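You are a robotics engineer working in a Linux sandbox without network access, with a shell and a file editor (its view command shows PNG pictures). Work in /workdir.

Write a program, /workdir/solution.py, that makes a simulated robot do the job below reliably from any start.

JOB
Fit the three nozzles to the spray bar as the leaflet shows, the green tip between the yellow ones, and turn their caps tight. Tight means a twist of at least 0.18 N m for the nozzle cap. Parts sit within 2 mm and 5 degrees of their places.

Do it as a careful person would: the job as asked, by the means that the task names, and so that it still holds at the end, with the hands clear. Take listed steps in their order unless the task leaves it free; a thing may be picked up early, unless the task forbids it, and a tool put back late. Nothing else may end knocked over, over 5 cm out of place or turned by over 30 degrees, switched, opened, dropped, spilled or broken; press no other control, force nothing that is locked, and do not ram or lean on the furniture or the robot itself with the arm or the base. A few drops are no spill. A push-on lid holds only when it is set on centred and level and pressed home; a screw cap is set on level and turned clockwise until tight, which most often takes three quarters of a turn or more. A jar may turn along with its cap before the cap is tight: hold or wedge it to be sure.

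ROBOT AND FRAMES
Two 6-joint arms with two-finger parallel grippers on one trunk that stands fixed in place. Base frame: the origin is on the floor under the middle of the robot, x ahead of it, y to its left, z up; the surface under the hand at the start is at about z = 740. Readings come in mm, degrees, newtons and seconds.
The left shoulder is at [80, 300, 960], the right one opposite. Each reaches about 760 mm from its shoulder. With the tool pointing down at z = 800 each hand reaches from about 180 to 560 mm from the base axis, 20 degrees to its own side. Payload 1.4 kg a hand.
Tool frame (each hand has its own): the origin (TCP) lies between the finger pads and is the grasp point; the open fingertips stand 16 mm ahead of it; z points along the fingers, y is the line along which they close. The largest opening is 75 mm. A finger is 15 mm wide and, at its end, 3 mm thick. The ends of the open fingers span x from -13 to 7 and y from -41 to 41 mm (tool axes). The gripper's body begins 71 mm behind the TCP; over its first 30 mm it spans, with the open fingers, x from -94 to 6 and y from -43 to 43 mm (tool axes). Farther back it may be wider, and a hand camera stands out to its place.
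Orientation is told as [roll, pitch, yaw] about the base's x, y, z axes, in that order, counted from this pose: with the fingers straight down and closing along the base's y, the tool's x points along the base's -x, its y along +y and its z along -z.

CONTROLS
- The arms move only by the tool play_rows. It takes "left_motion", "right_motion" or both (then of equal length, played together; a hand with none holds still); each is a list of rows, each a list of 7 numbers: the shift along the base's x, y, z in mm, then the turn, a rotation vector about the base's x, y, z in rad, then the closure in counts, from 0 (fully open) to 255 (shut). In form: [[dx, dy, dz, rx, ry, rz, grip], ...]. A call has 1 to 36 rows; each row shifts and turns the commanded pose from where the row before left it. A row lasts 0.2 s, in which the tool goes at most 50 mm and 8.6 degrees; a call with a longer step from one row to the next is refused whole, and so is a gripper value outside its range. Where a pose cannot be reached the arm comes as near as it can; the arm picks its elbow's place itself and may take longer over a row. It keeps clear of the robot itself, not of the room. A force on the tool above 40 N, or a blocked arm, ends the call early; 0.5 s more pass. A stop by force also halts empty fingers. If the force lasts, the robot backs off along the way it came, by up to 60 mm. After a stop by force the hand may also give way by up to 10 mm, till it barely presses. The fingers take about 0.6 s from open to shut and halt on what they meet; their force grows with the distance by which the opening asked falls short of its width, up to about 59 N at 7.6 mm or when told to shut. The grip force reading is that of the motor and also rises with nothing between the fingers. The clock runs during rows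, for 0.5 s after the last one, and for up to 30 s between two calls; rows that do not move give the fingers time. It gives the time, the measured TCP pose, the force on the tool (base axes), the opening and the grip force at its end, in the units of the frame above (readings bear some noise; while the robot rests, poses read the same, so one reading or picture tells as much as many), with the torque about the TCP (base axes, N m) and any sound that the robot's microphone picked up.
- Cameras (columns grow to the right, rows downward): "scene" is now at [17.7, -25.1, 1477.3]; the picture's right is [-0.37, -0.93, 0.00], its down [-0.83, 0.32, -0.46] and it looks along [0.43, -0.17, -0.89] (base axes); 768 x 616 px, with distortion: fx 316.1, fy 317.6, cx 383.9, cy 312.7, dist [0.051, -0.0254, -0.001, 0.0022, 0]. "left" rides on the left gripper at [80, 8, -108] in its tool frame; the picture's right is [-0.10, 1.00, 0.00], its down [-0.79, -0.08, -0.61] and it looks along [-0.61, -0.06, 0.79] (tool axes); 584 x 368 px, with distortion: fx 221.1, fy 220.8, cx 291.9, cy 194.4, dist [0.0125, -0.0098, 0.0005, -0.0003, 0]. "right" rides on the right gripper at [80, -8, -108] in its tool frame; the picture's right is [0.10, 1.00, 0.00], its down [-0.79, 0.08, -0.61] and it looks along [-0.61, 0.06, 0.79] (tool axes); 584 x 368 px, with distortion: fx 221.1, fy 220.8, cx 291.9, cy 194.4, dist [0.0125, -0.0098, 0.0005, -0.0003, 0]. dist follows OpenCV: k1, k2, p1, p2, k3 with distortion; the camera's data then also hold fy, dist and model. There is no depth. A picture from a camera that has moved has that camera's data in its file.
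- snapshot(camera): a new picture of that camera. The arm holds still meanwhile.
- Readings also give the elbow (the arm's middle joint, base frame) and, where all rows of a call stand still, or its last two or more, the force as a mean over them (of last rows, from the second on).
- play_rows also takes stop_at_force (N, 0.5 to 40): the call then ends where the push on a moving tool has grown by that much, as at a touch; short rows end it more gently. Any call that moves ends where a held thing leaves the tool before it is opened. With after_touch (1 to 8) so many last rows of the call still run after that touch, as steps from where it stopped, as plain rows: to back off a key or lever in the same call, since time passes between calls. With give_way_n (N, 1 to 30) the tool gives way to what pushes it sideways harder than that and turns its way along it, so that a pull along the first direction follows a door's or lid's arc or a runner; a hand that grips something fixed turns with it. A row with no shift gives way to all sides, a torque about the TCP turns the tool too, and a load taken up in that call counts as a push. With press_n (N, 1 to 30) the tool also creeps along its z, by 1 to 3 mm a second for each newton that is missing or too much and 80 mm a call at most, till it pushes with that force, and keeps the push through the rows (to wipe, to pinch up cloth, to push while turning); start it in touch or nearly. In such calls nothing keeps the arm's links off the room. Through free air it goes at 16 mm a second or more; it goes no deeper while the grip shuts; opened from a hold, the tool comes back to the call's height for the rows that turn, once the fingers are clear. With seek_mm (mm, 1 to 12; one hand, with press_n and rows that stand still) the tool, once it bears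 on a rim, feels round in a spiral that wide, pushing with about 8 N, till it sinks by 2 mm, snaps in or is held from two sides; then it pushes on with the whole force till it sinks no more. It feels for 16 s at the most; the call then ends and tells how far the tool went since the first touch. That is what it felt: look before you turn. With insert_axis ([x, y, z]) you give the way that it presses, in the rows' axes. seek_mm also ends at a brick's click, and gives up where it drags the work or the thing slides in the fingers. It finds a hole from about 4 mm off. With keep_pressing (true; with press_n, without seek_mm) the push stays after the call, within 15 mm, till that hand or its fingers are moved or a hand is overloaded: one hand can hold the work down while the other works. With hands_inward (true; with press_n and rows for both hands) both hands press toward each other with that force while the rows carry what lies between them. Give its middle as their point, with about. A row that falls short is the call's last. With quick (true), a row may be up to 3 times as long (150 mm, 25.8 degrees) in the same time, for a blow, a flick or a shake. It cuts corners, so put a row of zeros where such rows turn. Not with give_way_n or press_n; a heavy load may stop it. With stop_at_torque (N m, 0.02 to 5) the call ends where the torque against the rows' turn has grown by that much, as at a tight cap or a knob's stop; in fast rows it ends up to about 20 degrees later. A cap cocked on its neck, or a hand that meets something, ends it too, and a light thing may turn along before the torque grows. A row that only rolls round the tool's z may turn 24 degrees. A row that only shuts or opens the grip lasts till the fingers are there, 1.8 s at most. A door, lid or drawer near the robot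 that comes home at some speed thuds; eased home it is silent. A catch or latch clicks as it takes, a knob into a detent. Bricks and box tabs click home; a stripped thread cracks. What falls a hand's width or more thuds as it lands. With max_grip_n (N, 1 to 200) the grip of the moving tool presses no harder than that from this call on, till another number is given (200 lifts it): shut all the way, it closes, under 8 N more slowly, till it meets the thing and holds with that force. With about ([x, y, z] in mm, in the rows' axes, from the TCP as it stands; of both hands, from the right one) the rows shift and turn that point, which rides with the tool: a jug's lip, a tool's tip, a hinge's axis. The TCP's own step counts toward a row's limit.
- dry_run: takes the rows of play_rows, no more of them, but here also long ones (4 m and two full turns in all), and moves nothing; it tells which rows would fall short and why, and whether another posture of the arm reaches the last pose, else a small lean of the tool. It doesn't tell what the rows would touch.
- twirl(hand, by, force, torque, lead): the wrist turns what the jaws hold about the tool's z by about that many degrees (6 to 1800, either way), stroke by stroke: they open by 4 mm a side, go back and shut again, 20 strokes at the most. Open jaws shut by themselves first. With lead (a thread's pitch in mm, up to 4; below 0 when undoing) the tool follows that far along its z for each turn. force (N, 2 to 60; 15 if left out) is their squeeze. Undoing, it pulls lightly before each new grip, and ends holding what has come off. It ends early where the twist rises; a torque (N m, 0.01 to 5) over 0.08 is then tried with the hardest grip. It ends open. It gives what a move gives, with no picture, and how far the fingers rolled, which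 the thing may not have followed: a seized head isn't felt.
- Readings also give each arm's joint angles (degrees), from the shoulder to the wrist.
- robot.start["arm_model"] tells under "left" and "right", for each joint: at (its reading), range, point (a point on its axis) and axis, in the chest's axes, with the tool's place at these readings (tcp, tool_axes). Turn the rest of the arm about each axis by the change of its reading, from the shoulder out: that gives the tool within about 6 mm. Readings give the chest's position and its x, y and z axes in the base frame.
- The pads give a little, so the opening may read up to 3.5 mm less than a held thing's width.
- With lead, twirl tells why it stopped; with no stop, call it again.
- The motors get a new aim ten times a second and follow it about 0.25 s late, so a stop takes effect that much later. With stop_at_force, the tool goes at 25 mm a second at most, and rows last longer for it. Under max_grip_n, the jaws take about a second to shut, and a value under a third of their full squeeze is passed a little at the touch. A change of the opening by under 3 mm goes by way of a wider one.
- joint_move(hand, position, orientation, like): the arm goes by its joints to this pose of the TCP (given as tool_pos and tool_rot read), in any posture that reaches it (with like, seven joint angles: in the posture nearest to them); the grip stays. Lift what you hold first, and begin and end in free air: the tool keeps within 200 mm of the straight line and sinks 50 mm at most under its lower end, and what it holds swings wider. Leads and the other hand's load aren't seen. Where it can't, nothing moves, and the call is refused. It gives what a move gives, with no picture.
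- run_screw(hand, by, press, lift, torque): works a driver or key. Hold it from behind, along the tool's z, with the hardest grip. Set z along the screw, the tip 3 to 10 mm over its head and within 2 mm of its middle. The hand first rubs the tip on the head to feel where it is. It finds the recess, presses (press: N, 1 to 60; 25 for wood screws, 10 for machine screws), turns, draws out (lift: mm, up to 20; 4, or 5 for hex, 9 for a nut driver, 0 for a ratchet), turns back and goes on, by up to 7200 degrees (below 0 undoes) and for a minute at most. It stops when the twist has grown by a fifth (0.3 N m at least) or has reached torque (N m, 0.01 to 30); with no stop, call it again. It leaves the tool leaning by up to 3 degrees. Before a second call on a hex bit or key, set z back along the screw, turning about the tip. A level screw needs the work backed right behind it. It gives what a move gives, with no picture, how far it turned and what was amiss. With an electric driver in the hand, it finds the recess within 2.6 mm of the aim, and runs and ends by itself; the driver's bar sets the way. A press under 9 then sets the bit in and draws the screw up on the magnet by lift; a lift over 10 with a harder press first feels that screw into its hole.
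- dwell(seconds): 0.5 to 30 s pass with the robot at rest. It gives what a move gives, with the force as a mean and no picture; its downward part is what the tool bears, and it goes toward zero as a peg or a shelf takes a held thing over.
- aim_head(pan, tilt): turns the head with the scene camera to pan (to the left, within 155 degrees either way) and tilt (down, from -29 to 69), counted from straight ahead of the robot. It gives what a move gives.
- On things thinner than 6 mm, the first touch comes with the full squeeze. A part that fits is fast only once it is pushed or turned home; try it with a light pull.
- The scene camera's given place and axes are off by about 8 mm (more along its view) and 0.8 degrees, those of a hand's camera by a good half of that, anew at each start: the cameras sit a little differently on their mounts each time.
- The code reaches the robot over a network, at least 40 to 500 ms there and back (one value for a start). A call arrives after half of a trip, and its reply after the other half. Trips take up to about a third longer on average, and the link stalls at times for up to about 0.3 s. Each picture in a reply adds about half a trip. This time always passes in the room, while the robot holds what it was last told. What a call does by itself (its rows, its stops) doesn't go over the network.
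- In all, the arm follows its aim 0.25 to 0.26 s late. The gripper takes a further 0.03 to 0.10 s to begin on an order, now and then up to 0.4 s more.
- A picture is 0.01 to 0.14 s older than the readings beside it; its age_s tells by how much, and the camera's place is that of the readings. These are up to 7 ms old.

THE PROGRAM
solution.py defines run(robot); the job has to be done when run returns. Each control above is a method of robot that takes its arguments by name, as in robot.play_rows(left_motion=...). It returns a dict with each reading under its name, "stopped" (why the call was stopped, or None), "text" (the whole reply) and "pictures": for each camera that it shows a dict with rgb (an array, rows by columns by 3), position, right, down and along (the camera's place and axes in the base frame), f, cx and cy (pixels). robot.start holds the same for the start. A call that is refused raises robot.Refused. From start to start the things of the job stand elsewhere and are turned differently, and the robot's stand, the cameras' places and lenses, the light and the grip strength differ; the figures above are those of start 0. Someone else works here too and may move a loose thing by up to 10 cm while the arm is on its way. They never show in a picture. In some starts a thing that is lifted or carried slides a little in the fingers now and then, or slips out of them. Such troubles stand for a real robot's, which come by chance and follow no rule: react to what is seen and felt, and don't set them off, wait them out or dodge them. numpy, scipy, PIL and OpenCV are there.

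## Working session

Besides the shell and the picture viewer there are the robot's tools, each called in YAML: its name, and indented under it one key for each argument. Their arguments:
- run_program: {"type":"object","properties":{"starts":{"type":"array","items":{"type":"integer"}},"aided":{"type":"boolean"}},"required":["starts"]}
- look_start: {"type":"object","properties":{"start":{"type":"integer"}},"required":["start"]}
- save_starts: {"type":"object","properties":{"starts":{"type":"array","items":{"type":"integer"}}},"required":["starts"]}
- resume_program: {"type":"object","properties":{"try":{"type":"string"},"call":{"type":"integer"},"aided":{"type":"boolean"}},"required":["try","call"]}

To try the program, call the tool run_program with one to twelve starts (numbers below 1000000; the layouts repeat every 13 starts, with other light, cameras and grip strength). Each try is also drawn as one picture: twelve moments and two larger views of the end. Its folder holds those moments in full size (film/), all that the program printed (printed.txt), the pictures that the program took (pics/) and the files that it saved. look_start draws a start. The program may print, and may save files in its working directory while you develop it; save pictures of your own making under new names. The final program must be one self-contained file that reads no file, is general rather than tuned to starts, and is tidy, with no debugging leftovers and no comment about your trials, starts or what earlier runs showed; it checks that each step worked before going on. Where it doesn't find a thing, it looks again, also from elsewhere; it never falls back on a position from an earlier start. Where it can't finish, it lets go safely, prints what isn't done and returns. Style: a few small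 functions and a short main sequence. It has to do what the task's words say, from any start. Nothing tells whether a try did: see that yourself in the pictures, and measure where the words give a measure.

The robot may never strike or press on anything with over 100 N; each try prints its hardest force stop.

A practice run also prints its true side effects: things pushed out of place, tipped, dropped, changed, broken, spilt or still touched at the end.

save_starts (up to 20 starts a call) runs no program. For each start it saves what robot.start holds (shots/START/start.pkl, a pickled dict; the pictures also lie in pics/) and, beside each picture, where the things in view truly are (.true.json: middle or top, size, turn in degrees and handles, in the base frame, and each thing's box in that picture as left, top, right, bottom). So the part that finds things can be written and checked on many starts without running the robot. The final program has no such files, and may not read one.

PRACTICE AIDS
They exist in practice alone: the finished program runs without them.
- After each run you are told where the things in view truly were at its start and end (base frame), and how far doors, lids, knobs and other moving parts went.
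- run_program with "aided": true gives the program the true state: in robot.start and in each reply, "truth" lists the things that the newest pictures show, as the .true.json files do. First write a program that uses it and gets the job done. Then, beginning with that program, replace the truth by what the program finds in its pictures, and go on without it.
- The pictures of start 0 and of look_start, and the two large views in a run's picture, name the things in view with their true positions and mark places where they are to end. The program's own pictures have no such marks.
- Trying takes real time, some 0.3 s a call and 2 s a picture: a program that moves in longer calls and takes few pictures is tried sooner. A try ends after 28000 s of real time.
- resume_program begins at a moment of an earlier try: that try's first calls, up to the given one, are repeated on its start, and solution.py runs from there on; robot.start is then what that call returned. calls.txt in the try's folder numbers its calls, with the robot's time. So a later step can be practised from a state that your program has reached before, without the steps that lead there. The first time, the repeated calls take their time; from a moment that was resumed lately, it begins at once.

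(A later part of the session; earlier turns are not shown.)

```bash
cd /workdir; cat dev/room.py
```

```text
from arms import *


# ---------------------------------------------------------------- the workplace

SLANTS = np.arange(-30, 31, 1.5) * DEG      # how askew the bar and the leaflet may stand


def grid(*axes):
    return [a.ravel() for a in np.meshgrid(*axes, indexing="ij")]


def flat(position, yaw=0.0):
    return frame(position, rot(yaw * Z))


def block(pose, centre, half, radius=0.0, axes=np.eye(3)):
    """A box whose edges along its z are rounded; with no width of its own it is a cylinder."""
    return inv(pose @ frame(centre, axes)), np.array(half, float), radius


def corners(solid):
    to_local, half, radius = solid
    return apply(inv(to_local), np.array(list(itertools.product((-1, 1), repeat=3))) * (half + (radius, radius, 0)))


def distance(solids, points):
    """How far each point lies outside the nearest solid."""
    nearest = np.full(points.shape[:-1], 999.0)
    for to_local, half, radius in solids:
        x, y, z = np.moveaxis(np.abs(apply(to_local, points)) - half, -1, 0)
        side = np.hypot(np.maximum(x, 0), np.maximum(y, 0)) + np.minimum(np.maximum(x, y), 0) - radius
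        outside = np.hypot(np.maximum(side, 0), np.maximum(z, 0)) + np.minimum(np.maximum(side, z), 0)
        nearest = np.minimum(nearest, outside)
    return nearest


def find_slab(view, merit, level, size, yaws, farthest):
    """The pose of the level rectangle that is best filled with merit and has none around it, and that contrast."""
    x, y = np.meshgrid(np.arange(230, 900, 3.0), np.arange(-720, 720, 3.0), indexing="ij")
    top = view.sample(np.float32(merit * ~view.hidden), np.dstack([x, y, level + 0 * x]))
    around, best = np.dstack(np.mgrid[-240:241:3, -240:241:3]), (0.0, None)
    for yaw in yaws:
        outside = (np.abs(around @ rot(yaw * Z)[:2, :2]) - np.array(size) / 2).max(-1)
        inner, border = np.clip(0.5 - outside / 3, 0, 1), np.clip(2.5 - np.abs(outside - 7.5) / 3, 0, 1)
        contrast = cv2.filter2D(top, -1, inner / inner.sum() - border / border.sum(), borderType=cv2.BORDER_CONSTANT)
        k = (contrast * (x < farthest)).argmax()
        if contrast.flat[k] > best[0]:
            best = contrast.flat[k], flat((x.flat[k], y.flat[k], level), yaw)
    return best


class Part:
    """A loose part. Its pose is that of its foot, and `cov` tells how well that is known."""

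    def __init__(self, kind, pose, cov=None):
        self.kind, self.pose, self.cov = kind, pose, cov

    @property
    def centre(self):
        return apply(self.pose, self.kind.height / 2 * Z)

    @property
    def upright(self):
        return self.pose[2, 2] > 0.88

    @property
    def lying(self):
        return abs(self.pose[2, 2]) < 0.7

    def rims(self):
        return apply(self.pose, self.kind.shape.circles[:, :3])

    def on_level(self, level):
        return Part(self.kind, shifted(self.pose, (level - self.rims()[:, 2].min()) * Z), self.cov)

    def balls(self):
        radius = min(self.kind.radius, self.kind.height / 2)
        heights = np.outer((radius, self.kind.height - radius), Z)
        ring = (self.kind.radius - radius) * np.array([X, Y, -X, -Y])
        centres = apply(self.pose, np.unique((heights[:, None] + ring).reshape(-1, 3), axis=0))
        return np.c_[centres, np.full(len(centres), radius)]


class Room:
    """What stands on the table, and free ways for the arms between it."""

    def __init__(self, robot):
        self.robot, self.arms = robot, [Arm(robot, "left"), Arm(robot, "right")]
        self.bar = self.leaflet = self.holder = None
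        self.parts, self.fitted, self.tight, self.calibrated = [], [[], [], []], [False] * 3, False
        self.unsure = None      # a kind and a socket's index, while it is open whether such a part sits there
        self.setbacks, self.random = 0, np.random.default_rng(0)

    def varied(self, cost):
        """After setbacks, costs get some play, so that the next attempt differs from the last."""
        return cost + 0.3 * min(self.setbacks, 4) * self.random.random(np.shape(cost))

    def other(self, arm):
        return self.arms[arm is self.arms[0]]

    def socket(self, index):
        return self.bar @ frame(SOCKET_Y[index] * Y)

    def bar_shape(self):
        return bar_shape([not kinds for kinds in self.fitted])

    def fitted_parts(self):
        return [Part(kind, self.socket(k) @ frame(kind.seat * Z))
                for k, kinds in enumerate(self.fitted) for kind in kinds]

    def leaflet_solids(self):
        if self.leaflet is None:
            return []
        return [block(self.leaflet, (74, 0, 132), (3, 212, 153), 0, rot(29 * DEG * Y)),
                block(self.leaflet, (105, 0, 5), (95, 212, 5))]

    def solids(self, without=None):
        """The obstacles, but for the part or socket at the point `without`."""
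        trunk = block(np.eye(4), (0, 0, 800), (170, 160, 130))
        if self.bar is None:
            return [trunk]
        small = [block(self.bar, (0, y, -20), (0, 0, 20), 12.6) for y in SOCKET_Y]
        small += [block(frame(part.centre), (0, 0, 0), (0, 0, 15), part.kind.radius + 4) for part in self.parts]
        small += [block(part.pose, 10 * Z, 14 * Z, part.kind.radius) for part in self.fitted_parts()]
        solids = [solid for solid in small if without is None or np.hypot(*apply(solid[0], without)[:2]) > 14]
        solids += [block(self.bar, (0, 18, -49), (0, 0, 232), 13, rot(np.pi / 2 * X))]
        for y in SOCKET_Y:
            solids += [block(self.bar, (0, y, -49), (15, 16, 16)),
                       block(self.bar, (-15, y, -49), (0, 0, 15), 10.6, rot(np.pi / 2 * Y))]
        for y in (168, -168):
            solids += [block(self.bar, (0, y, -57), (18, 11, 26)), block(self.bar, (0, y, -83), (48, 12, 5))]
        if self.holder is not None:
            on_it = without is not None and self.level(without) > TABLE
            solids += [block(self.holder, (0, 0, -8), (60, 75, 5 if on_it else 18))]
        return solids + self.leaflet_solids() + [trunk]

    def level(self, point):
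        """The height of what a part at this point rests on: a socket's mouth, the holder or the table."""
        if point[2] > SOCKET_TOP - 15:
            return SOCKET_TOP - 3
        return TABLE + 8 * (self.holder is not None and (np.abs(apply(inv(self.holder), point)[:2]) < (62, 77)).all())

    def clearance(self, arm, q, opening=None, without=None, other_at=None):
        """How far the arm stays from everything, the other arm included; fingertips may near the table."""
        points, radii = arm.body(q, opening)
        table = points[..., 2] - TABLE + 8 * (radii < 2.5)
        clear = (np.minimum(distance(self.solids(without), points), table) - radii).min(-1)
        other = self.other(arm)
        for centre, radius in zip(*other.body(other.q if other_at is None else other_at)):
            if radius > 5:
                clear = np.minimum(clear, (np.linalg.norm(points - centre, axis=-1) - radii).min(-1) - radius - 10)
        return clear

    def rate(self, arm, poses, **options):
        """The joint angles and clearances for these poses; out of reach counts as no clearance."""
        q, reached = arm.chain.inverse(poses)
        clear = np.full(reached.shape, -99.0)
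        clear[reached] = self.clearance(arm, q[reached], **options)
        return q, clear

    def travel(self, arm, goal, without=None, speed=180.0):
        """Takes the tool to a pose by the shortest way that keeps clear of everything."""
        ends = arm.q, arm.chain.inverse(goal)[0]
        detours = []
        for end in ends:
            tool = arm.chain.forward(end)[0]
            back = unit((arm.chain.base - tool[:3, 3]) * (1, 1, 0))
            up, away = grid((0, 30, 70, 130), (0, 60, 140))
            q, clear = self.rate(arm, shifted(tool, np.outer(up, Z) + np.outer(away, back)), without=without)
            detours.append([end] + list(q[clear > 10]))
        home = [[], [arm.chain.inverse(arm.home())[0]]]
        routes = [np.array([ends[0], a] + via + [b, ends[1]]) for a, b, via in itertools.product(*detours, home)]
        routes.sort(key=lambda route: np.linalg.norm(np.diff(route, axis=0), axis=1).sum())
        at_ends, best = self.clearance(arm, np.array(ends), without=without), (-np.inf, None)
        for route in routes:
            q = np.vstack([np.linspace(a, b, int(np.abs(b - a).max() / (1.5 * DEG)) + 2)
                           for a, b in zip(route, route[1:])])
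            tcp = arm.chain.forward(q)[0][:, :3, 3]
            leeway = np.linalg.norm(tcp[:, None] - tcp[[0, -1]], axis=2) * 0.15 + at_ends - 3
            spare = (self.clearance(arm, q, without=without) - np.minimum(leeway.min(1), 25)).min()
            best = max(best, (spare, route), key=lambda pair: pair[0])
            if spare >= 0:
                break
        if best[0] < -12:
            raise Trouble(f"the {arm.side} arm has no free way")
        arm.go(best[1][1:], speed)
        arm.lag = np.zeros(3)

    def park(self, *arms):
        for arm in sorted(arms, key=lambda arm: arm.tool[0, 3]):
            if np.linalg.norm(gap(arm.tool, arm.home())[:3]) > 40:
                self.travel(arm, arm.home())

    def overview(self, pan):
        """A picture from the head, with all that lies beyond the table's edges hidden."""
        self.robot.aim_head(pan=pan, tilt=55)
        view = View(self.robot.snapshot(camera="scene")["pictures"]["scene"])
        x, y = grid(np.arange(260, 600, 10), np.arange(-400, 400, 10))
        view.table = np.median(view.sample(view.colours(), np.c_[x, y, TABLE + 0 * x]), 0)
        bare = np.uint8((np.abs(view.colours()) < (0.17, 0.12, 0.5)).all(-1))
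        labels = cv2.connectedComponents(cv2.erode(bare, np.ones((3, 3), np.uint8)))[1]
        table = np.argwhere(labels == np.bincount(labels.ravel(), minlength=2)[1:].argmax() + 1)[:, ::-1]
        view.hidden = cv2.fillConvexPoly(np.zeros_like(bare), cv2.convexHull(table.astype(np.int32)), 1) == 0
        return view

    def align(self, view):
        """Finds the bar in an overview and, by it, sets the head camera's pose right."""
        red, _, bright = np.moveaxis(view.colours(), -1, 0)
        _, pipe = find_slab(view, (red > 0.12) & (bright < 0.1), SOCKET_TOP - 49, (24, 430), SLANTS, 750)
        if pipe is None:
            return False
        fit = search_outline(self.bar_shape(), BAR_TINT, view, shifted(pipe, 49 * Z),
                             spread((40, 40, 25), (0.01, 0.01, 3)), 25, (0.98, 1.02))
        if fit.share < 0.5:
            return False
        if self.bar is None:
            ray = fit.pose[:3, 3] - view.eye
            self.bar = shifted(fit.pose, ray * (SOCKET_TOP - fit.pose[2, 3]) / ray[2])
        view.pose = self.bar @ inv(fit.pose) @ view.pose
        return True

    def spot_parts(self, view, level=TABLE):
        """The loose parts that a view shows, roughly placed."""
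        barb, parts = block(self.bar, (0, 232, -49), (7, 22, 7)), []
        for kind in KINDS:
            fitted = [block(self.socket(k), 4 * Z, 15 * Z, kind.radius + 1) for k in range(3) if kind in self.fitted[k]]
            for pixels in view.blobs(kind, map(corners, self.leaflet_solids() + [barb] + fitted)):
                centre = view.on_level(pixels.mean(0), level + kind.height / 2 + 2)
                area = len(pixels) * (view.local(centre)[2] / view.focal[0]) ** 2
                apart = all(part.kind is not kind or np.linalg.norm(part.centre - centre) > 22 for part in parts)
                if 200 < centre[0] < 760 and 25 < area < 12 * kind.radius * kind.height and apart:
                    parts.append(Part(kind, frame(centre - kind.height / 2 * Z), spread((9, 9, 5), 0.5)))
        return parts

    def survey(self):
        """Takes the arms out of the way and notes where the things are now."""
        self.park(*self.arms)
        for pan in (0, 20, -20):
            view = self.overview(pan)
            if self.align(view):
                break
        else:
            raise Trouble("the spray bar is not to be seen")
        red, _, bright = np.moveaxis(view.colours(), -1, 0)
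        white = (red > 0.25) & (bright > 0.15)
        contrast, foot = find_slab(view, white, TABLE, (30, 420), SLANTS, 800)
        self.leaflet = foot @ frame(-15 * X) if contrast > 0.15 else None
        self.parts = self.spot_parts(view)
        contrast, holder = find_slab(view, white, TABLE + 8, (120, 150), np.arange(-90, 90, 3) * DEG, 740)
        self.holder = holder if contrast > 0.35 else None

    def look(self, arm):
        view, other = arm.look(), self.other(arm)
        view.hidden |= view.shadow(finger_hulls(other.tool, other.opening))
        return view

    def sight_bar(self, view, doubt=1.0):
        """Where the bar seems to be in a hand's view."""
        others = [(part.kind.shape, part.pose) for part in self.fitted_parts() if part.kind is not STRAINER]
        others += [(arm.load.kind.shape, arm.tool @ arm.load.pose) for arm in self.arms if arm.load]
        cov = spread(12 * doubt, 2.5 * doubt)
        return search_outline(self.bar_shape(), BAR_TINT, view, self.bar, cov, int(12 * doubt), others=others)

    def place_by_bar(self, arm, view):
        """Sets the pose of a hand's picture right by the bar in it; tells whether the bar showed well enough."""
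        fit = self.sight_bar(view)
        log("   bar", fit.share, fit.met, gap(fit.pose, self.bar)[:3])
        if fit.share < 0.45 or fit.met < 25:
            return False
        arm.to_bar = self.bar @ inv(fit.pose)
        view.pose = arm.to_bar @ view.pose
        return True

    def lookouts(self, arm, count):
        """Poses, as unlike as may be, from which an arm's camera sees the bar."""
        index, turn, elevation, far = grid(range(3), np.array([-35, 0, 35]) * DEG, np.array([28, 45, 62]) * DEG,
                                           (210, 290))
        target = np.array([apply(self.socket(k), -30 * Z) for k in index])
        bearing = np.arctan2(*(target - arm.chain.base).T[1::-1])
        q, clear = self.rate(arm, arm.vantage(target, bearing + turn, elevation, far, 76 * DEG - elevation))
        q = q[clear > 45]
        chosen = [q[np.linalg.norm(q - q.mean(0), axis=1).argmin()]]
        while len(chosen) < count:
            chosen.append(q[np.linalg.norm(q[:, None] - chosen, axis=2).min(1).argmax()])
        return arm.chain.forward(np.array(chosen))[0]

    def adjust(self, sightings, seen_from_head):
        """Finds the joints' offsets and the bar's place that explain all sightings of the bar."""
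        def misfit(x):
            self.bar = nudged(seen_from_head, np.r_[x[12:14], 0, 0, 0, x[14]])
            for arm, offsets in zip(self.arms, np.split(x[:12], 2)):
                arm.offsets = offsets
            return np.concatenate([x / scale] + [whiten @ gap(arm.chain.forward(q + arm.offsets)[0] @ bar, self.bar)
                                                 for arm, q, bar, whiten in sightings])

        scale = np.r_[np.tile([1, 1.5, 1.5, 3, 3, 3], 2) * DEG, 10, 10, 0.7 * DEG]
        start = np.r_[self.arms[0].offsets, self.arms[1].offsets, gap(self.bar, seen_from_head)[[0, 1, 5]]]
        return misfit(least_squares(misfit, start, x_scale=scale, loss="soft_l1", f_scale=1.5).x)[15:]

    def calibrate(self):
        """Brings both arms and the head into one frame with the bar."""
        self.survey()
        seen_from_head, sightings = self.bar, []
        for arm in self.arms:
            for y in (330, 230, 430, 130):
                self.travel(arm, frame((235, y * arm.sign, 850), heading(0, -12 * DEG)))
                if arm.find_mount():
                    break
            else:
                raise Trouble(f"the {arm.side} camera does not show its fingertips")
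            count = 0
            for pose in self.lookouts(arm, 8):
                self.travel(arm, pose)
                fit = self.sight_bar(arm.look(), doubt=(4.0, 2.5, 1.5)[min(count, 2)])
                if fit.share > 0.5 and fit.met > 80:
                    A, count = lever(fit.pose[:3, 3] - arm.tool[:3, 3]), count + 1
                    whiten = np.linalg.inv(np.linalg.cholesky(fit.cov + A @ spread(1.0, 0.35) @ A.T))
                    sightings.append((arm, arm.q - arm.offsets, inv(arm.tool) @ fit.pose, whiten))
                    self.adjust(sightings, seen_from_head)
                log("sight", arm.side, fit.share, fit.met, gap(fit.pose, self.bar), arm.offsets / DEG)
            if count < 4:
                raise Trouble(f"the {arm.side} camera does not find the bar")
            self.travel(arm, arm.home())
        log("misfit", self.adjust(sightings, seen_from_head).reshape(-1, 6).std(0), self.bar[:3, 3])
        self.calibrated = True
```

```bash
cd /workdir; sed -n 1,330p dev/job.py
```

```text
from room import *


# ---------------------------------------------------------------- choosing grasps and places

YAWS = np.arange(-180, 180, 7.5) * DEG
TILTS = np.arange(-30, 56, 5) * DEG
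FINGER_CORNERS = np.array([(7, 0, 13), (-5, 0, 13)])


def bearing_to(arm, point):
    return np.arctan2(*(point - arm.chain.base).T[1::-1])


def wrapped(angle):
    return (angle + np.pi) % (2 * np.pi) - np.pi


def in_sight(room, eyes, target):
    """Whether nothing on the table stands between these eyes and the target."""
    points = target + unit(eyes - target)[..., None, :] * np.arange(4, 130, 5)[:, None]
    return distance(room.solids(target), points).min(-1) > 3


def grasp_poses(part, yaw, tilt):
    """The tool's poses that pinch a part."""
    kind, R = part.kind, heading(yaw, tilt)
    droop = -(R @ (FINGER_CORNERS - PAD).T)[..., 2, :].min(-1)
    point = apply(part.pose, (kind.pinch + 7 if part.upright else kind.waist) * Z)
    floor = part.pose[2, 3] + kind.pinch if part.upright else part.rims()[:, 2].min() + 0.5
    height = floor + droop if part.upright else np.maximum(floor + droop, point[2])
    return frame(point * (1, 1, 0) + height[..., None] * Z - R @ PAD, R)


def squared(part, yaw, endwise=None):
    """A part as fingers that face along yaw will turn it when they shut: a lying one along or across them."""
    if not part.lying:
        return part
    off = (yaw - np.arctan2(part.pose[1, 2], part.pose[0, 2]) + np.pi / 2) % np.pi - np.pi / 2
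    endwise = abs(off) > 55 * DEG if endwise is None else endwise
    return Part(part.kind, turned(part.pose, (off - endwise * np.copysign(np.pi / 2, off)) * Z, part.centre))


def strain(room, arm, poses, least, **options):
    """How awkward these poses are with the other arm parked: infinite if they leave less than `least` free."""
    other = room.other(arm)
    q, clear = room.rate(arm, poses, other_at=other.chain.inverse(other.home())[0], **options)
    cost = 6 / np.clip(clear, 1, 12) + 3 * np.maximum(1 - clear, 0)
    cost += 8 * np.maximum(38 * DEG - q[..., 2], 0) + 0.3 * np.abs(q[..., 4:]).sum(-1)
    return np.where(clear > least, cost, np.inf)


def grasps(room, arm, part):
    """The yaws and tilts at which an arm can pinch a loose part, and the cost of each."""
    part, axis = part.on_level(room.level(part.centre)), part.pose[:3, 2]
    line = np.arctan2(axis[1], axis[0]) if part.lying else 0.0
    yaw, tilt = grid(line + YAWS, TILTS)
    poses = shifted(grasp_poses(part, yaw, tilt), np.array([0, 18, 45])[:, None, None] * Z)
    cost = strain(room, arm, poses, -2.0, opening=part.kind.opening, without=part.centre).max(0)
    good = np.isfinite(cost)
    hidden = ~in_sight(room, (poses[:, good] @ arm.mount)[..., :3, 3], part.centre)
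    askew = 8 * np.sin(2 * (yaw[good] - line)) ** 2 * part.lying
    return yaw[good], tilt[good], room.varied(cost[good] + 0.5 * hidden.sum(0) + askew)


def berths(room, arm, kind, index):
    """The cost of holding a part in a socket, for each yaw (rows) and tilt (columns)."""
    part = Part(kind, room.socket(index) @ frame(min(kind.depth, CAP.seat) * Z))
    poses = grasp_poses(part, *grid(YAWS, TILTS))
    cost = strain(room, arm, poses, 5.0, opening=kind.opening, without=part.centre)
    return np.where(arm.chain.inverse(shifted(poses, 45 * Z))[1], cost, np.inf).reshape(len(YAWS), len(TILTS))


def fitting_costs(room, arm, kind, index):
    """For each tilt, the cost of fitting a part with it; there must be some yaws to choose from."""
    return np.sort(berths(room, arm, kind, index), axis=0)[4] + np.abs(TILTS - 38 * DEG)


def placings(room, arm, fitter, axes, kind):
    """Places on the table (spot, tool's axes) and the cost of each for every way a part's axis may lie in the hand.

    The part should end standing where `fitter` reaches it, or else lying in line with the arm.
    """
    x, y = grid(np.arange(290, 480, 45), np.arange(-450, 451, 50))
    spots = np.c_[x, y, TABLE + 11 + 0 * x]
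    spots = spots[distance(room.solids(), spots) > 45]
    k, turn, tilt = grid(range(len(spots)), np.array([-80, -40, 0, 40, 80]) * DEG, TILTS)
    spot, bearing = spots[k], bearing_to(arm, spots[k])
    R = heading(bearing + turn, tilt)
    cost = strain(room, arm, shifted(frame(spot - R @ PAD, R), np.array([0, 40])[:, None, None] * Z), 4.0, opening=50)
    good = np.isfinite(cost.max(0))
    spot, bearing, R, cost = spot[good], bearing[good], R[good], cost.max(0)[good]
    axis = np.einsum("mij,nj->nmi", R, axes)
    lean, line = np.arccos(np.clip(axis[..., 2], -1, 1)), np.arctan2(axis[..., 1], axis[..., 0]) - bearing
    reach = [np.linalg.norm((spot - user.chain.base)[:, :2], axis=1) for user in (fitter, arm)]
    standing = 3 * (lean / kind.steady) ** 2 + np.minimum(np.abs(reach[0] - 420) / 60, 4)
    lying = 9 + 5 * np.abs(lean - kind.lying) + 3 * np.abs(np.sin(line)) + np.abs(reach[1] - 370) / 60
    return spot, R, cost + (spot[:, 0] < 300) + np.where(lean < kind.steady, standing, lying)


def plan(room, part, index):
    """The arm, yaw and tilt with which to pick a part, and the arm that is to fit it, if it cannot go straight in."""
    ways = {arm: grasps(room, arm, part) for arm in room.arms}
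    fitting = {arm: fitting_costs(room, arm, part.kind, index) for arm in room.arms}
    fitter, best = min(fitting, key=lambda arm: fitting[arm].min()), (np.inf,)
    for straight, (arm, (yaw, tilt, cost)) in itertools.product((True, False)[not part.upright:], ways.items()):
        if straight:
            cost = cost + fitting[arm][np.abs(tilt[:, None] - TILTS).argmin(1)]
        elif len(cost) and best[0] > 5:
            few = np.argsort(cost)[:250]
            yaw, tilt, cost = yaw[few], tilt[few], cost[few]
            axes = np.array([squared(part, way).pose[:3, 2] for way in yaw])
            axes = np.einsum("ni,nij->nj", axes, heading(yaw, tilt))
            cost = cost + 3 + placings(room, arm, fitter, axes, part.kind)[2].min(1, initial=np.inf)
        else:
            continue
        if cost.min(initial=np.inf) < best[0]:
            best = cost.min(), arm, yaw[cost.argmin()], tilt[cost.argmin()], None if straight else fitter
    if len(best) == 1:
        raise Trouble(f"no hand can get at the {part.kind.name}")
    log("plan", part.kind.name, part.centre, "->", index, best[0], best[1].side, best[2] / DEG, best[3] / DEG, best[4] is None)
    return best[1:]


# ---------------------------------------------------------------- finding, picking and setting down a part

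def resting_poses(kind, centre, level):
    """The ways in which a part can rest on a level, with its middle above the given point."""
    ways = [np.eye(3), rot(np.pi * X)] + [rot(k * np.pi / 6 * Z) @ rot(kind.lying * Y) for k in range(12)]
    return [Part(kind, frame(centre - kind.height / 2 * R[:, 2], R)).on_level(level).pose for R in ways]


def refit(part, view, drift, span=0, others=()):
    """Fits a part to a new view; the arm's way there may have been misjudged by `drift`."""
    cov = part.cov + spread(drift, 0.3)
    if span:
        return search_outline(part.kind.shape, part.kind.tint, view, part.pose, cov, span, others=others)
    return fit_outline(part.kind.shape, part.kind.tint, [view], part.pose, cov, others=others)


def viewpoints(room, target):
    """An arm, and two poses from which its camera sees a target from different sides."""
    turn, elevation, far, below = grid(np.arange(-60, 61, 15) * DEG, np.array([35, 50, 65]) * DEG,
                                       (175, 215, 265), np.array([16, 28]) * DEG)
    options = []
    for arm in room.arms:
        poses = arm.vantage(target, bearing_to(arm, target) + turn, elevation, far, 52 * DEG + below - elevation)
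        eyes = (poses @ arm.mount)[:, :3, 3]
        good = (room.rate(arm, poses, opening=75)[1] > 22) & in_sight(room, eyes, target)
        rays, cost = unit(eyes[good] - target), room.varied(far[good] / 200 + np.abs(turn[good]) / 6)
        if good.sum() > 1:
            merit = np.minimum(np.arccos(np.clip(rays @ rays.T, -1, 1)), 0.7) * 3 - cost - cost[:, None]
            pair = np.unravel_index(merit.argmax(), merit.shape)
            options.append((merit.max() - np.linalg.norm(target - arm.chain.base) / 300, arm, poses[good][list(pair)]))
    if not options:
        raise Trouble("no hand can look there")
    return max(options, key=lambda option: option[0])[1:]


def present(view, kind, fit):
    """Whether a fitted part is really there: its outline must lie on edges, and its colour within it."""
    coverage = view.coverage(kind, Part(kind, fit.pose).rims())
    log("   cover", kind.name[:3], coverage, fit.share)
    return fit.share > 0.2 and fit.share + coverage > 0.7


def views_of(room, target, look=Room.look):
    """A hand's pictures of a target from two sides."""
    arm, poses = viewpoints(room, target)
    room.park(room.other(arm))
    arm.jaws(75)
    views = []
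    for pose in poses:
        room.travel(arm, pose)
        views.append(look(room, arm))
    return views


def right_way_up(cap, views):
    """A cap's outline is the same either way up, but its open side is dark within a narrow rim."""
    view = max(views, key=lambda view: abs(unit(view.eye - cap.centre) @ cap.pose[:3, 2]))
    from_top = (view.eye - cap.centre) @ cap.pose[:3, 2] > 0
    ring = rot(np.outer(np.arange(24) * 15 * DEG, Z)) @ X
    inner, rim = (np.median(view.sample(view.rgb[..., 0], apply(cap.pose, r * ring + from_top * CAP.height * Z)))
                  for r in (10, 14.8))
    log("   face", inner / rim)
    return turned(cap.pose, np.pi * cap.pose[:3, 0], cap.centre) if (inner < 0.8 * rim) == from_top else cap.pose


def identify(room, part, views):
    """Learns from close views where and how a part rests; tells whether it is there at all."""
    kind, centre = part.kind, part.centre
    for view in views:
        near = [seen.centre for seen in room.spot_parts(view, room.level(centre)) if seen.kind is kind]
        found = min(near, key=lambda seen: np.linalg.norm(seen - centre), default=np.inf)
        if np.linalg.norm(found - centre) > 28:
            return False
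        centre = found
    best, bar = (-1.0, None), [(room.bar_shape(), room.bar)]
    for pose in resting_poses(kind, centre, room.level(centre)):
        guess, score = Part(kind, pose, spread((6, 6, 4), 6 if abs(pose[2, 2]) > 0.9 else (5, 5, 15))), 0.0
        for view in views[::-1] + views[1:]:
            fit = refit(guess, view, 1.2, 9, bar)
            guess, score = Part(kind, fit.pose, fit.cov), score + fit.share / 3
        best = max(best, (score + 0.05 * guess.upright, guess), key=lambda pair: pair[0])
    score, guess = best
    log("inspect", kind.name, score, guess.centre, guess.pose[:3, 2], truth(room, guess.centre))
    if score < 0.45:
        raise Trouble(f"the {kind.name} does not show clearly")
    part.pose, part.cov = right_way_up(guess, views) if kind is CAP else guess.pose, spread(2, 0.7)
    if part.pose[2, 2] > np.cos(7 * DEG):
        part.pose = turned(part.pose, swing(part.pose[:3, 2], Z), part.centre)
    return True


def pick(room, arm, part, yaw, tilt):
    """Closes in on a part under the eye of the hand's camera, pinches it and lifts it."""
    kind, bar = part.kind, [(room.bar_shape(), room.bar)]
    room.park(room.other(arm))
    arm.jaws(kind.opening)
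    starts = shifted(grasp_poses(part, yaw, tilt), np.array([[110], [75], [45]]) * Z)
    good = arm.chain.inverse(starts)[1] & in_sight(room, (starts @ arm.mount)[:, :3, 3], part.centre)
    room.travel(arm, starts[np.flatnonzero(good).max(initial=0) if good.any() else 2], part.centre)
    for height, drift, span in [(15, 4.0, 16)] + [(0, 0.8, 0)] * 4:
        view = arm.look()
        if in_sight(room, view.eye, part.centre):
            fit = refit(part, view, drift, span, bar)
            if not present(view, kind, fit):
                raise Trouble(f"the {kind.name} is no longer where it was")
            part.pose, part.cov = fit.pose, fit.cov
            log("  seen", fit.share, part.centre)
        goal = shifted(grasp_poses(part, yaw, tilt), height * Z)
        miss = gap(goal, arm.tool)[:3] @ rot(yaw * Z)
        log("  pick", height, miss, arm.lag)
        if (np.abs(miss) < (2.0, 1.5, 1.5)).all():
            break
        arm.lower(goal, 35 - height, part.centre)
    arm.jaws(0, max_grip_n=25)
    log("  width", arm.opening, apply(inv(arm.tool), part.centre), truth(room, part.centre))
    if not 7 < arm.opening < kind.opening - 3:
        raise Trouble(f"the fingers missed the {kind.name}")
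    hold = inv(arm.tool) @ squared(part, yaw, abs(arm.opening - kind.height) < 1.5).pose
    arm.load = Part(kind, shifted(hold, -Part(kind, hold).centre[1] * Y))
    room.parts = [loose for loose in room.parts if loose is not part]
    arm.slide(shifted(arm.tool, 40 * Z), 60)


def set_down(room, arm, fitter):
    """Puts the load on a free spot of the table, standing if it can."""
    load = arm.load
    spot, R, cost = placings(room, arm, fitter, load.pose[None, :3, 2], load.kind)
    if not len(spot):
        raise Trouble(f"there is no room for the {load.kind.name}")
    spot, R = spot[cost.argmin()], R[cost.argmin()]
    lowest = (np.vstack([load.rims(), FINGER_CORNERS]) @ R.T)[:, 2].min()
    goal = frame((spot - R @ PAD) * (1, 1, 0) + (TABLE - lowest) * Z, R)
    room.park(room.other(arm))
    room.travel(arm, shifted(goal, 30 * Z))
    for depth in (5, 9, 13, 17):
        arm.slide(shifted(goal, -depth * Z), 25)
        log("  set down", cost.min(), spot, tilt_of(R) / DEG, depth, gap(arm.tool, goal)[:3])
        if arm.tool[2, 3] - goal[2, 3] + depth > 3.5:
            break
    room.parts.append(Part(load.kind, arm.tool @ load.pose))
    arm.release(arm.opening + 22)
    log("  stands", truth(room, spot))


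# ---------------------------------------------------------------- fitting a part

def holding_poses(arm, place, yaws):
    """The tool's poses that bring its load upright to a place, facing these ways."""
    hold = inv(arm.load.pose)
    return frame(place, rot((np.asarray(yaws)[..., None] - yaw_of(hold)) * Z)) @ hold


def watch_poses(room, arm, work, target):
    """The best cost and the best few poses at which the other hand sees a target from the side of this hand's work."""
    other, q = room.other(arm), arm.chain.inverse(work)[0]
    turn, elevation, far, below, skew = grid(np.arange(45, 136, 15) * DEG, np.array([15, 25]) * DEG,
                                             (180, 220, 260, 310, 370), np.array([8, 22]) * DEG,
                                             np.array([-30, 0, 30]) * DEG)
    poses = other.vantage(target, yaw_of(work) + arm.sign * turn, elevation, far, 52 * DEG + below - elevation, skew)
    clear = room.rate(other, poses, opening=0, other_at=q)[1]
    cost = far / 200 / np.sin(turn) + 0.2 * np.abs(skew) + 0.3 * ((skew == 0) & (below < 0.2))
    cost[(clear < 25) | ~in_sight(room, (poses @ other.mount)[:, :3, 3], target + 12 * Z)] = np.inf
    sides = [np.where(turn == side, cost, np.inf) for side in np.unique(turn)]
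    return cost.min(), [poses[side.argmin()] for side in sorted(sides, key=min) if np.isfinite(side.min())][:3]


def take_stations(room, arm, index):
    """Brings the load over a socket and the other hand's camera beside it; tells the yaw it chose."""
    mouth, other = room.socket(index)[:3, 3], room.other(arm)
    poses = np.array([holding_poses(arm, mouth + height * Z, YAWS) for height in (arm.load.kind.depth, 32)])
    cost = room.varied(strain(room, arm, poses, 3.0, without=mouth).max(0))
    options = [(watch_poses(room, arm, poses[0, k], mouth), k) for k in np.argsort(cost)[:7] if np.isfinite(cost[k])]
    options = [(cost[k] + far, k, watches) for (far, watches), k in options if watches]
    if not options:
        raise Trouble(f"the {arm.side} hand cannot bring the {arm.load.kind.name} to its socket")
    _, k, watches = min(options, key=lambda option: option[0])
    log("stations", _, YAWS[k] / DEG, watches[0][:3, 3])
    room.travel(arm, poses[1, k])
    other.jaws(0)
    for watch in watches:
        room.travel(other, watch)
        if room.place_by_bar(other, room.look(other)):
            return YAWS[k]
    raise Trouble(f"the {other.side} camera does not find the bar")


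def placed_view(room, arm):
    """A hand's picture, set right by the bar in it."""
    view = room.look(arm)
    if not room.place_by_bar(arm, view):
        raise Trouble(f"the {arm.side} camera does not find the bar")
    return view


def station_views(room, arm):
    """The pictures of the hand that works at a socket and of the one that has stayed beside it."""
    side = room.look(room.other(arm))
    side.pose = room.other(arm).to_bar @ side.pose
    return [placed_view(room, arm), side]


def measure(room, arm, index, degrees):
    """Learns from both hands' cameras how the load sits in the hand; tells where the socket's mouth is for the arm."""
    views, kind, bar = station_views(room, arm), arm.load.kind, [(room.bar_shape(), room.bar)]
    held = arm.to_bar @ arm.tool @ arm.load.pose
    start = search_outline(kind.shape, kind.tint, views[0], held, spread(3, degrees), 14, others=bar).pose
```

```bash
cd /workdir; sed -n '331,$p' dev/job.py
```

```text
    fit = fit_outline(kind.shape, kind.tint, views, held, spread(4, degrees), start, bar, (8, 6, 4, 3, 2, 2))
    room.robot.note("measure", views=[(v.pose, v.hidden) for v in views], pose=fit.pose, bar=room.bar, kind=kind.name)
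    log("   load", fit.share, int(fit.met), (inv(room.socket(index)) @ fit.pose)[:3, 3], fit.pose[:2, 2] / DEG, "moved", gap(fit.pose, held)[:3], truth(room, fit.pose[:3, 3]))
    if arm.opening < 7 or not present(views[0], kind, fit):
        raise Trouble(f"the {kind.name} is not in the hand as it was picked")
    arm.load.pose = inv(arm.to_bar @ arm.tool) @ fit.pose
    return apply(inv(arm.to_bar), room.socket(index)[:3, 3])


def seated_height(room, views, kind, index, guess):
    """The height of a part's foot over its socket's mouth; infinite unless it is there, centred and level."""
    socket = room.socket(index)
    if kind is STRAINER:      # it sinks in, so its colour must show in the mouth and nowhere above
        reaches = [[np.linalg.norm(views[0].on_level(pixel, socket[2, 3]) - socket[:3, 3]) for pixel in pixels]
                   for pixels in views[0].blobs(kind) if len(pixels) > 8]
        reach = [np.percentile(far, 95) for far in reaches if min(far) < 7]
        log("   seat reach", np.array(reach))
        return kind.seat if reach and max(reach) < 11.5 else np.inf
    fit = fit_outline(kind.shape, kind.tint, views, socket @ frame(guess * Z), spread((1, 1, 3), 3),
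                      others=[(room.bar_shape(), room.bar)])
    part = Part(kind, inv(socket) @ fit.pose)
    log("   seat fit", fit.share, fit.met, part.centre - kind.height / 2 * Z, fit.pose[:2, 2] / DEG)
    if fit.share < 0.45 or np.hypot(*part.centre[:2]) > 2 or part.pose[2, 2] < np.cos(6 * DEG):
        return np.inf
    if kind is CAP:
        tip = Part(STEPS[1][index], socket @ frame(STEPS[1][index].seat * Z))
        log("   nose", np.array([view.coverage(tip.kind, tip.rims()[tip.rims()[:, 2] > SOCKET_TOP + 9]) for view in views]))
    return part.centre[2] - kind.height / 2


def twist(arm, start, about, angle, sink, **options):
    """Turns the tool clockwise from a pose, about the vertical through a point, sinking meanwhile."""
    shares = np.linspace(0, 1, int(abs(angle) / (7 * DEG)) + 2)[1:]
    poses = [shifted(turned(start, -angle * share * Z, about), -sink * share * Z) for share in shares]
    return arm.follow(arm.chain.inverse(np.array(poses))[0], 200, **options)


def line_up(room, arm, index, yaw):
    """Rehearses the stroke into a socket, ending just above it, until it runs true; tells where the mouth is."""
    mouth = measure(room, arm, index, 2.5)
    for rehearsal in range(6):
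        miss = arm.lower(holding_poses(arm, mouth + 7 * Z, yaw), 25, mouth)
        log("   miss", miss, truth(room, mouth))
        if rehearsal == 0:
            mouth = measure(room, arm, index, 0.3)
        elif np.hypot(*miss[:2]) < 0.6 + 0.3 * rehearsal:
            break
    return mouth


def insert(room, arm, index):
    """Lines the load up with a socket, lowers it in, lets go and checks that it sits."""
    kind = arm.load.kind
    room.unsure = kind, index
    yaw = take_stations(room, arm, index)
    for _ in range(4):
        mouth = line_up(room, arm, index, yaw)
        miss = arm.lower(holding_poses(arm, mouth + (kind.depth - 4) * Z, yaw), 36 - kind.depth, mouth, free=False)
        log("   down", miss, truth(room, mouth))
        if miss[2] < 5.8:
            break
        arm.slide(shifted(arm.tool, 20 * Z))
    else:
        raise Trouble(f"the {kind.name} does not go in")
    arm.release(kind.opening)
    if seated_height(room, station_views(room, arm), kind, index, kind.depth) > kind.depth + 2:
        raise Trouble(f"the {kind.name} does not sit in its socket")
    log("  seated", truth(room, mouth))
    room.fitted[index].append(kind)
    room.unsure = None


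def review(room):
    """Looks whether a part that was lost or let go at a socket sits there, and takes it off if it is perched."""
    kind, index = room.unsure
    room.survey()
    part = Part(kind, room.socket(index) @ frame(-3 * Z))
    views = views_of(room, part.centre, placed_view)
    if seated_height(room, views, kind, index, max(kind.depth - 2, kind.seat)) < kind.depth + 2:
        room.fitted[index].append(kind)
    elif identify(room, part, views) and np.hypot(*apply(inv(room.socket(index)), part.centre)[:2]) < 15:
        deliver(room, part, index)
    room.unsure = None
    log("review", kind.name, index, len(room.fitted[index]), truth(room, part.centre))


def deliver(room, part, index):
    """Picks a part and fits it, or sets it down where and how it can be fitted from."""
    arm, yaw, tilt, fitter = plan(room, part, index)
    pick(room, arm, part, yaw, tilt)
    if fitter:
        set_down(room, arm, fitter)
    else:
        insert(room, arm, index)


# ---------------------------------------------------------------- turning a cap tight

def widest_sweep(room, index):
    """The arm, tilt, first yaw and angle of the widest stroke that can turn a cap."""
    options = []
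    for arm in room.arms:
        for tilt, cost in zip(TILTS, room.varied(berths(room, arm, CAP, index).T)):
            for first, last in itertools.combinations(range(len(YAWS)), 2):
                if last - first < 15 and np.isfinite(cost[first:last + 1]).all():
                    merit = (last - first) / 3 - cost[first:last + 1].max() - 3 * abs(tilt - 38 * DEG)
                    options.append((merit, arm, tilt, YAWS[last], YAWS[last] - YAWS[first]))
    if not options:
        raise Trouble("no hand can turn the cap")
    return max(options, key=lambda option: option[0])[1:]


def cap_height(room, arm, index, yaws, tilt, guess):
    """Looks at a cap from above these yaws and tells its height on the socket."""
    views = []
    for yaw in yaws:
        room.travel(arm, grasp_poses(Part(CAP, room.socket(index) @ frame(32 * Z)), yaw, tilt))
        views.append(placed_view(room, arm))
    return seated_height(room, views, CAP, index, guess)


def snug(arm, start, about, sweep):
    """Twists on in small steps with the hardest grip; tells whether the cap resists well beyond what tight means."""
    arm.jaws(0, max_grip_n=200)
    for angle in np.arange(3 * DEG, min(sweep, 48 * DEG), 3 * DEG):
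        arm.go([arm.chain.inverse(turned(start, -angle * Z, about))[0]], 150)
        log("   snug", angle / DEG, arm.torque)
        if arm.torque > 0.6:
            break
    return arm.torque > 0.45


def tighten(room, index):
    """Turns a cap stroke by stroke until it resists, makes it snug, and checks that it has come right down."""
    arm, tilt, first, sweep = widest_sweep(room, index)
    middle = first - sweep / 2
    room.park(room.other(arm))
    arm.jaws(CAP.opening)
    height = cap_height(room, arm, index, (first - sweep, middle), tilt, CAP.depth - 2)
    log("tighten", arm.side, tilt / DEG, first / DEG, sweep / DEG, height)
    if height > CAP.depth + 2.5:
        room.fitted[index].remove(CAP)
        room.unsure = CAP, index
        raise Trouble("the cap is not on its socket")
    mouth, resists, tight = apply(inv(arm.to_bar), room.socket(index)[:3, 3]), False, False

    def grasp(yaw):
        return grasp_poses(Part(CAP, frame(mouth + max(height, CAP.seat) * Z)), yaw, tilt)

    arm.lower(grasp(middle), 30, mouth)
    for _ in range(int(1800 * DEG / sweep) + 3):
        now = first + wrapped(yaw_of(arm.tool) - first)
        twist(arm, grasp(now), mouth, now - first, 0)
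        if resists:
            resists, tight = False, snug(arm, grasp(first), mouth, sweep)
        else:
            arm.jaws(0, max_grip_n=40)
            resists = twist(arm, grasp(first), mouth, sweep, 2.5, stop_at_torque=0.3) or arm.torque > 0.35
        height -= THREAD_PITCH * wrapped(first - yaw_of(arm.tool)) / (2 * np.pi)
        log("  stroke", arm.opening, wrapped(first - yaw_of(arm.tool)) / DEG, arm.torque, arm.reply[arm.side + "_contact_force"], str(resists)[:60], truth(room, mouth)[-28:])
        arm.jaws(CAP.opening)
        if tight:
            break
    arm.slide(shifted(arm.tool, 40 * Z), 60)
    if not tight or cap_height(room, arm, index, (first, middle), tilt, CAP.seat) > CAP.seat + 1.5:
        raise Trouble("the cap has not come tight")
    log("  tight", truth(room, mouth))
    room.tight[index] = True


# ---------------------------------------------------------------- the job

def search(room, kind):
    """Looks with the hands' cameras, first along the bar, for a part that the head does not see."""
    spots = [apply(room.bar, (x, y, -70)) for x, y in zip(*grid((32, -10), (55, -55, 138, -138)))]
    spots += [np.array([x, y, TABLE + 40]) for x, y in zip(*grid((620, 400), (0, -250, 250, -500, 500)))]
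    for spot in spots:
        try:
            found = [part for view in views_of(room, spot) for part in room.spot_parts(view) if part.kind is kind]
        except Trouble:
            continue
        if found:
            room.parts.append(found[0])
            return found[:1]
    raise Trouble(f"no {kind.name} is to be found")


def advance(room, step):
    """Takes one part of a step to its socket, or one move nearer to it. After setbacks, the others get their turn."""
    room.survey()
    empty, turn = [k for k in range(3) if step[k] not in room.fitted[k]], room.setbacks // 2
    kind = step[empty[turn % len(empty)]]
    parts = sorted((part for part in room.parts if part.kind is kind), key=lambda part: -part.centre[1])
    parts, sockets = parts or search(room, kind), [k for k in empty if step[k] is kind]
    part, index = parts[turn % len(parts)], sockets[turn % len(parts) % len(sockets)]
    if not identify(room, part, views_of(room, part.centre)):
        raise Trouble(f"the {kind.name} is no longer where it was")
    deliver(room, part, index)


def recover(room):
    """Gets both hands clear after a mishap and puts down what they hold."""
    for arm in room.arms:
        arm.play([arm.command] * 5)
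        if arm.load is None or arm.opening < 7:
            arm.load = None
            arm.jaws(min(arm.opening + 20, 75))
        if room.clearance(arm, arm.q) < 25:
            arm.follow([arm.chain.inverse(shifted(arm.tool, 40 * Z))[0]], 60)
    for arm in room.arms:
        if arm.load:
            room.unsure = None
            set_down(room, arm, arm)


def left_to_do(room):
    """What is not done yet, in words."""
    places = ("left", "middle", "right")
    return ([f"fit the {places[k]} {step[k].name}" for step in STEPS for k in range(3) if step[k] not in room.fitted[k]]
            + [f"tighten the {places[k]} cap" for k in range(3) if not room.tight[k]])


def next_move(room):
    """Does the next thing in the leaflet's order."""
    steps = [step for step in STEPS if any(kind not in fitted for kind, fitted in zip(step, room.fitted))]
    if not room.calibrated:
        room.calibrate()
    elif room.unsure:
        review(room)
    elif steps:
        advance(room, steps[0])
    else:
        tighten(room, room.tight.index(False))


def attempt(room, move, *arguments):
    """Tells whether a move went well, and says why if it did not."""
    try:
        move(room, *arguments)
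    except (Trouble, room.robot.Refused) as trouble:
        print("Setback:", trouble)
        log("TROUBLE", trouble)
        return False
    return True


def work(room):
    for _ in range(60):
        if not left_to_do(room) or room.setbacks > 9:
            break
        if attempt(room, next_move):
            room.setbacks = 0
        else:
            room.setbacks += 1
            any(attempt(room, recover) for _ in range(3))
    attempt(room, Room.park, *room.arms)
    print("Not done: " + ", ".join(left_to_do(room)) if left_to_do(room) else "All three nozzles are fitted and tight.")
```

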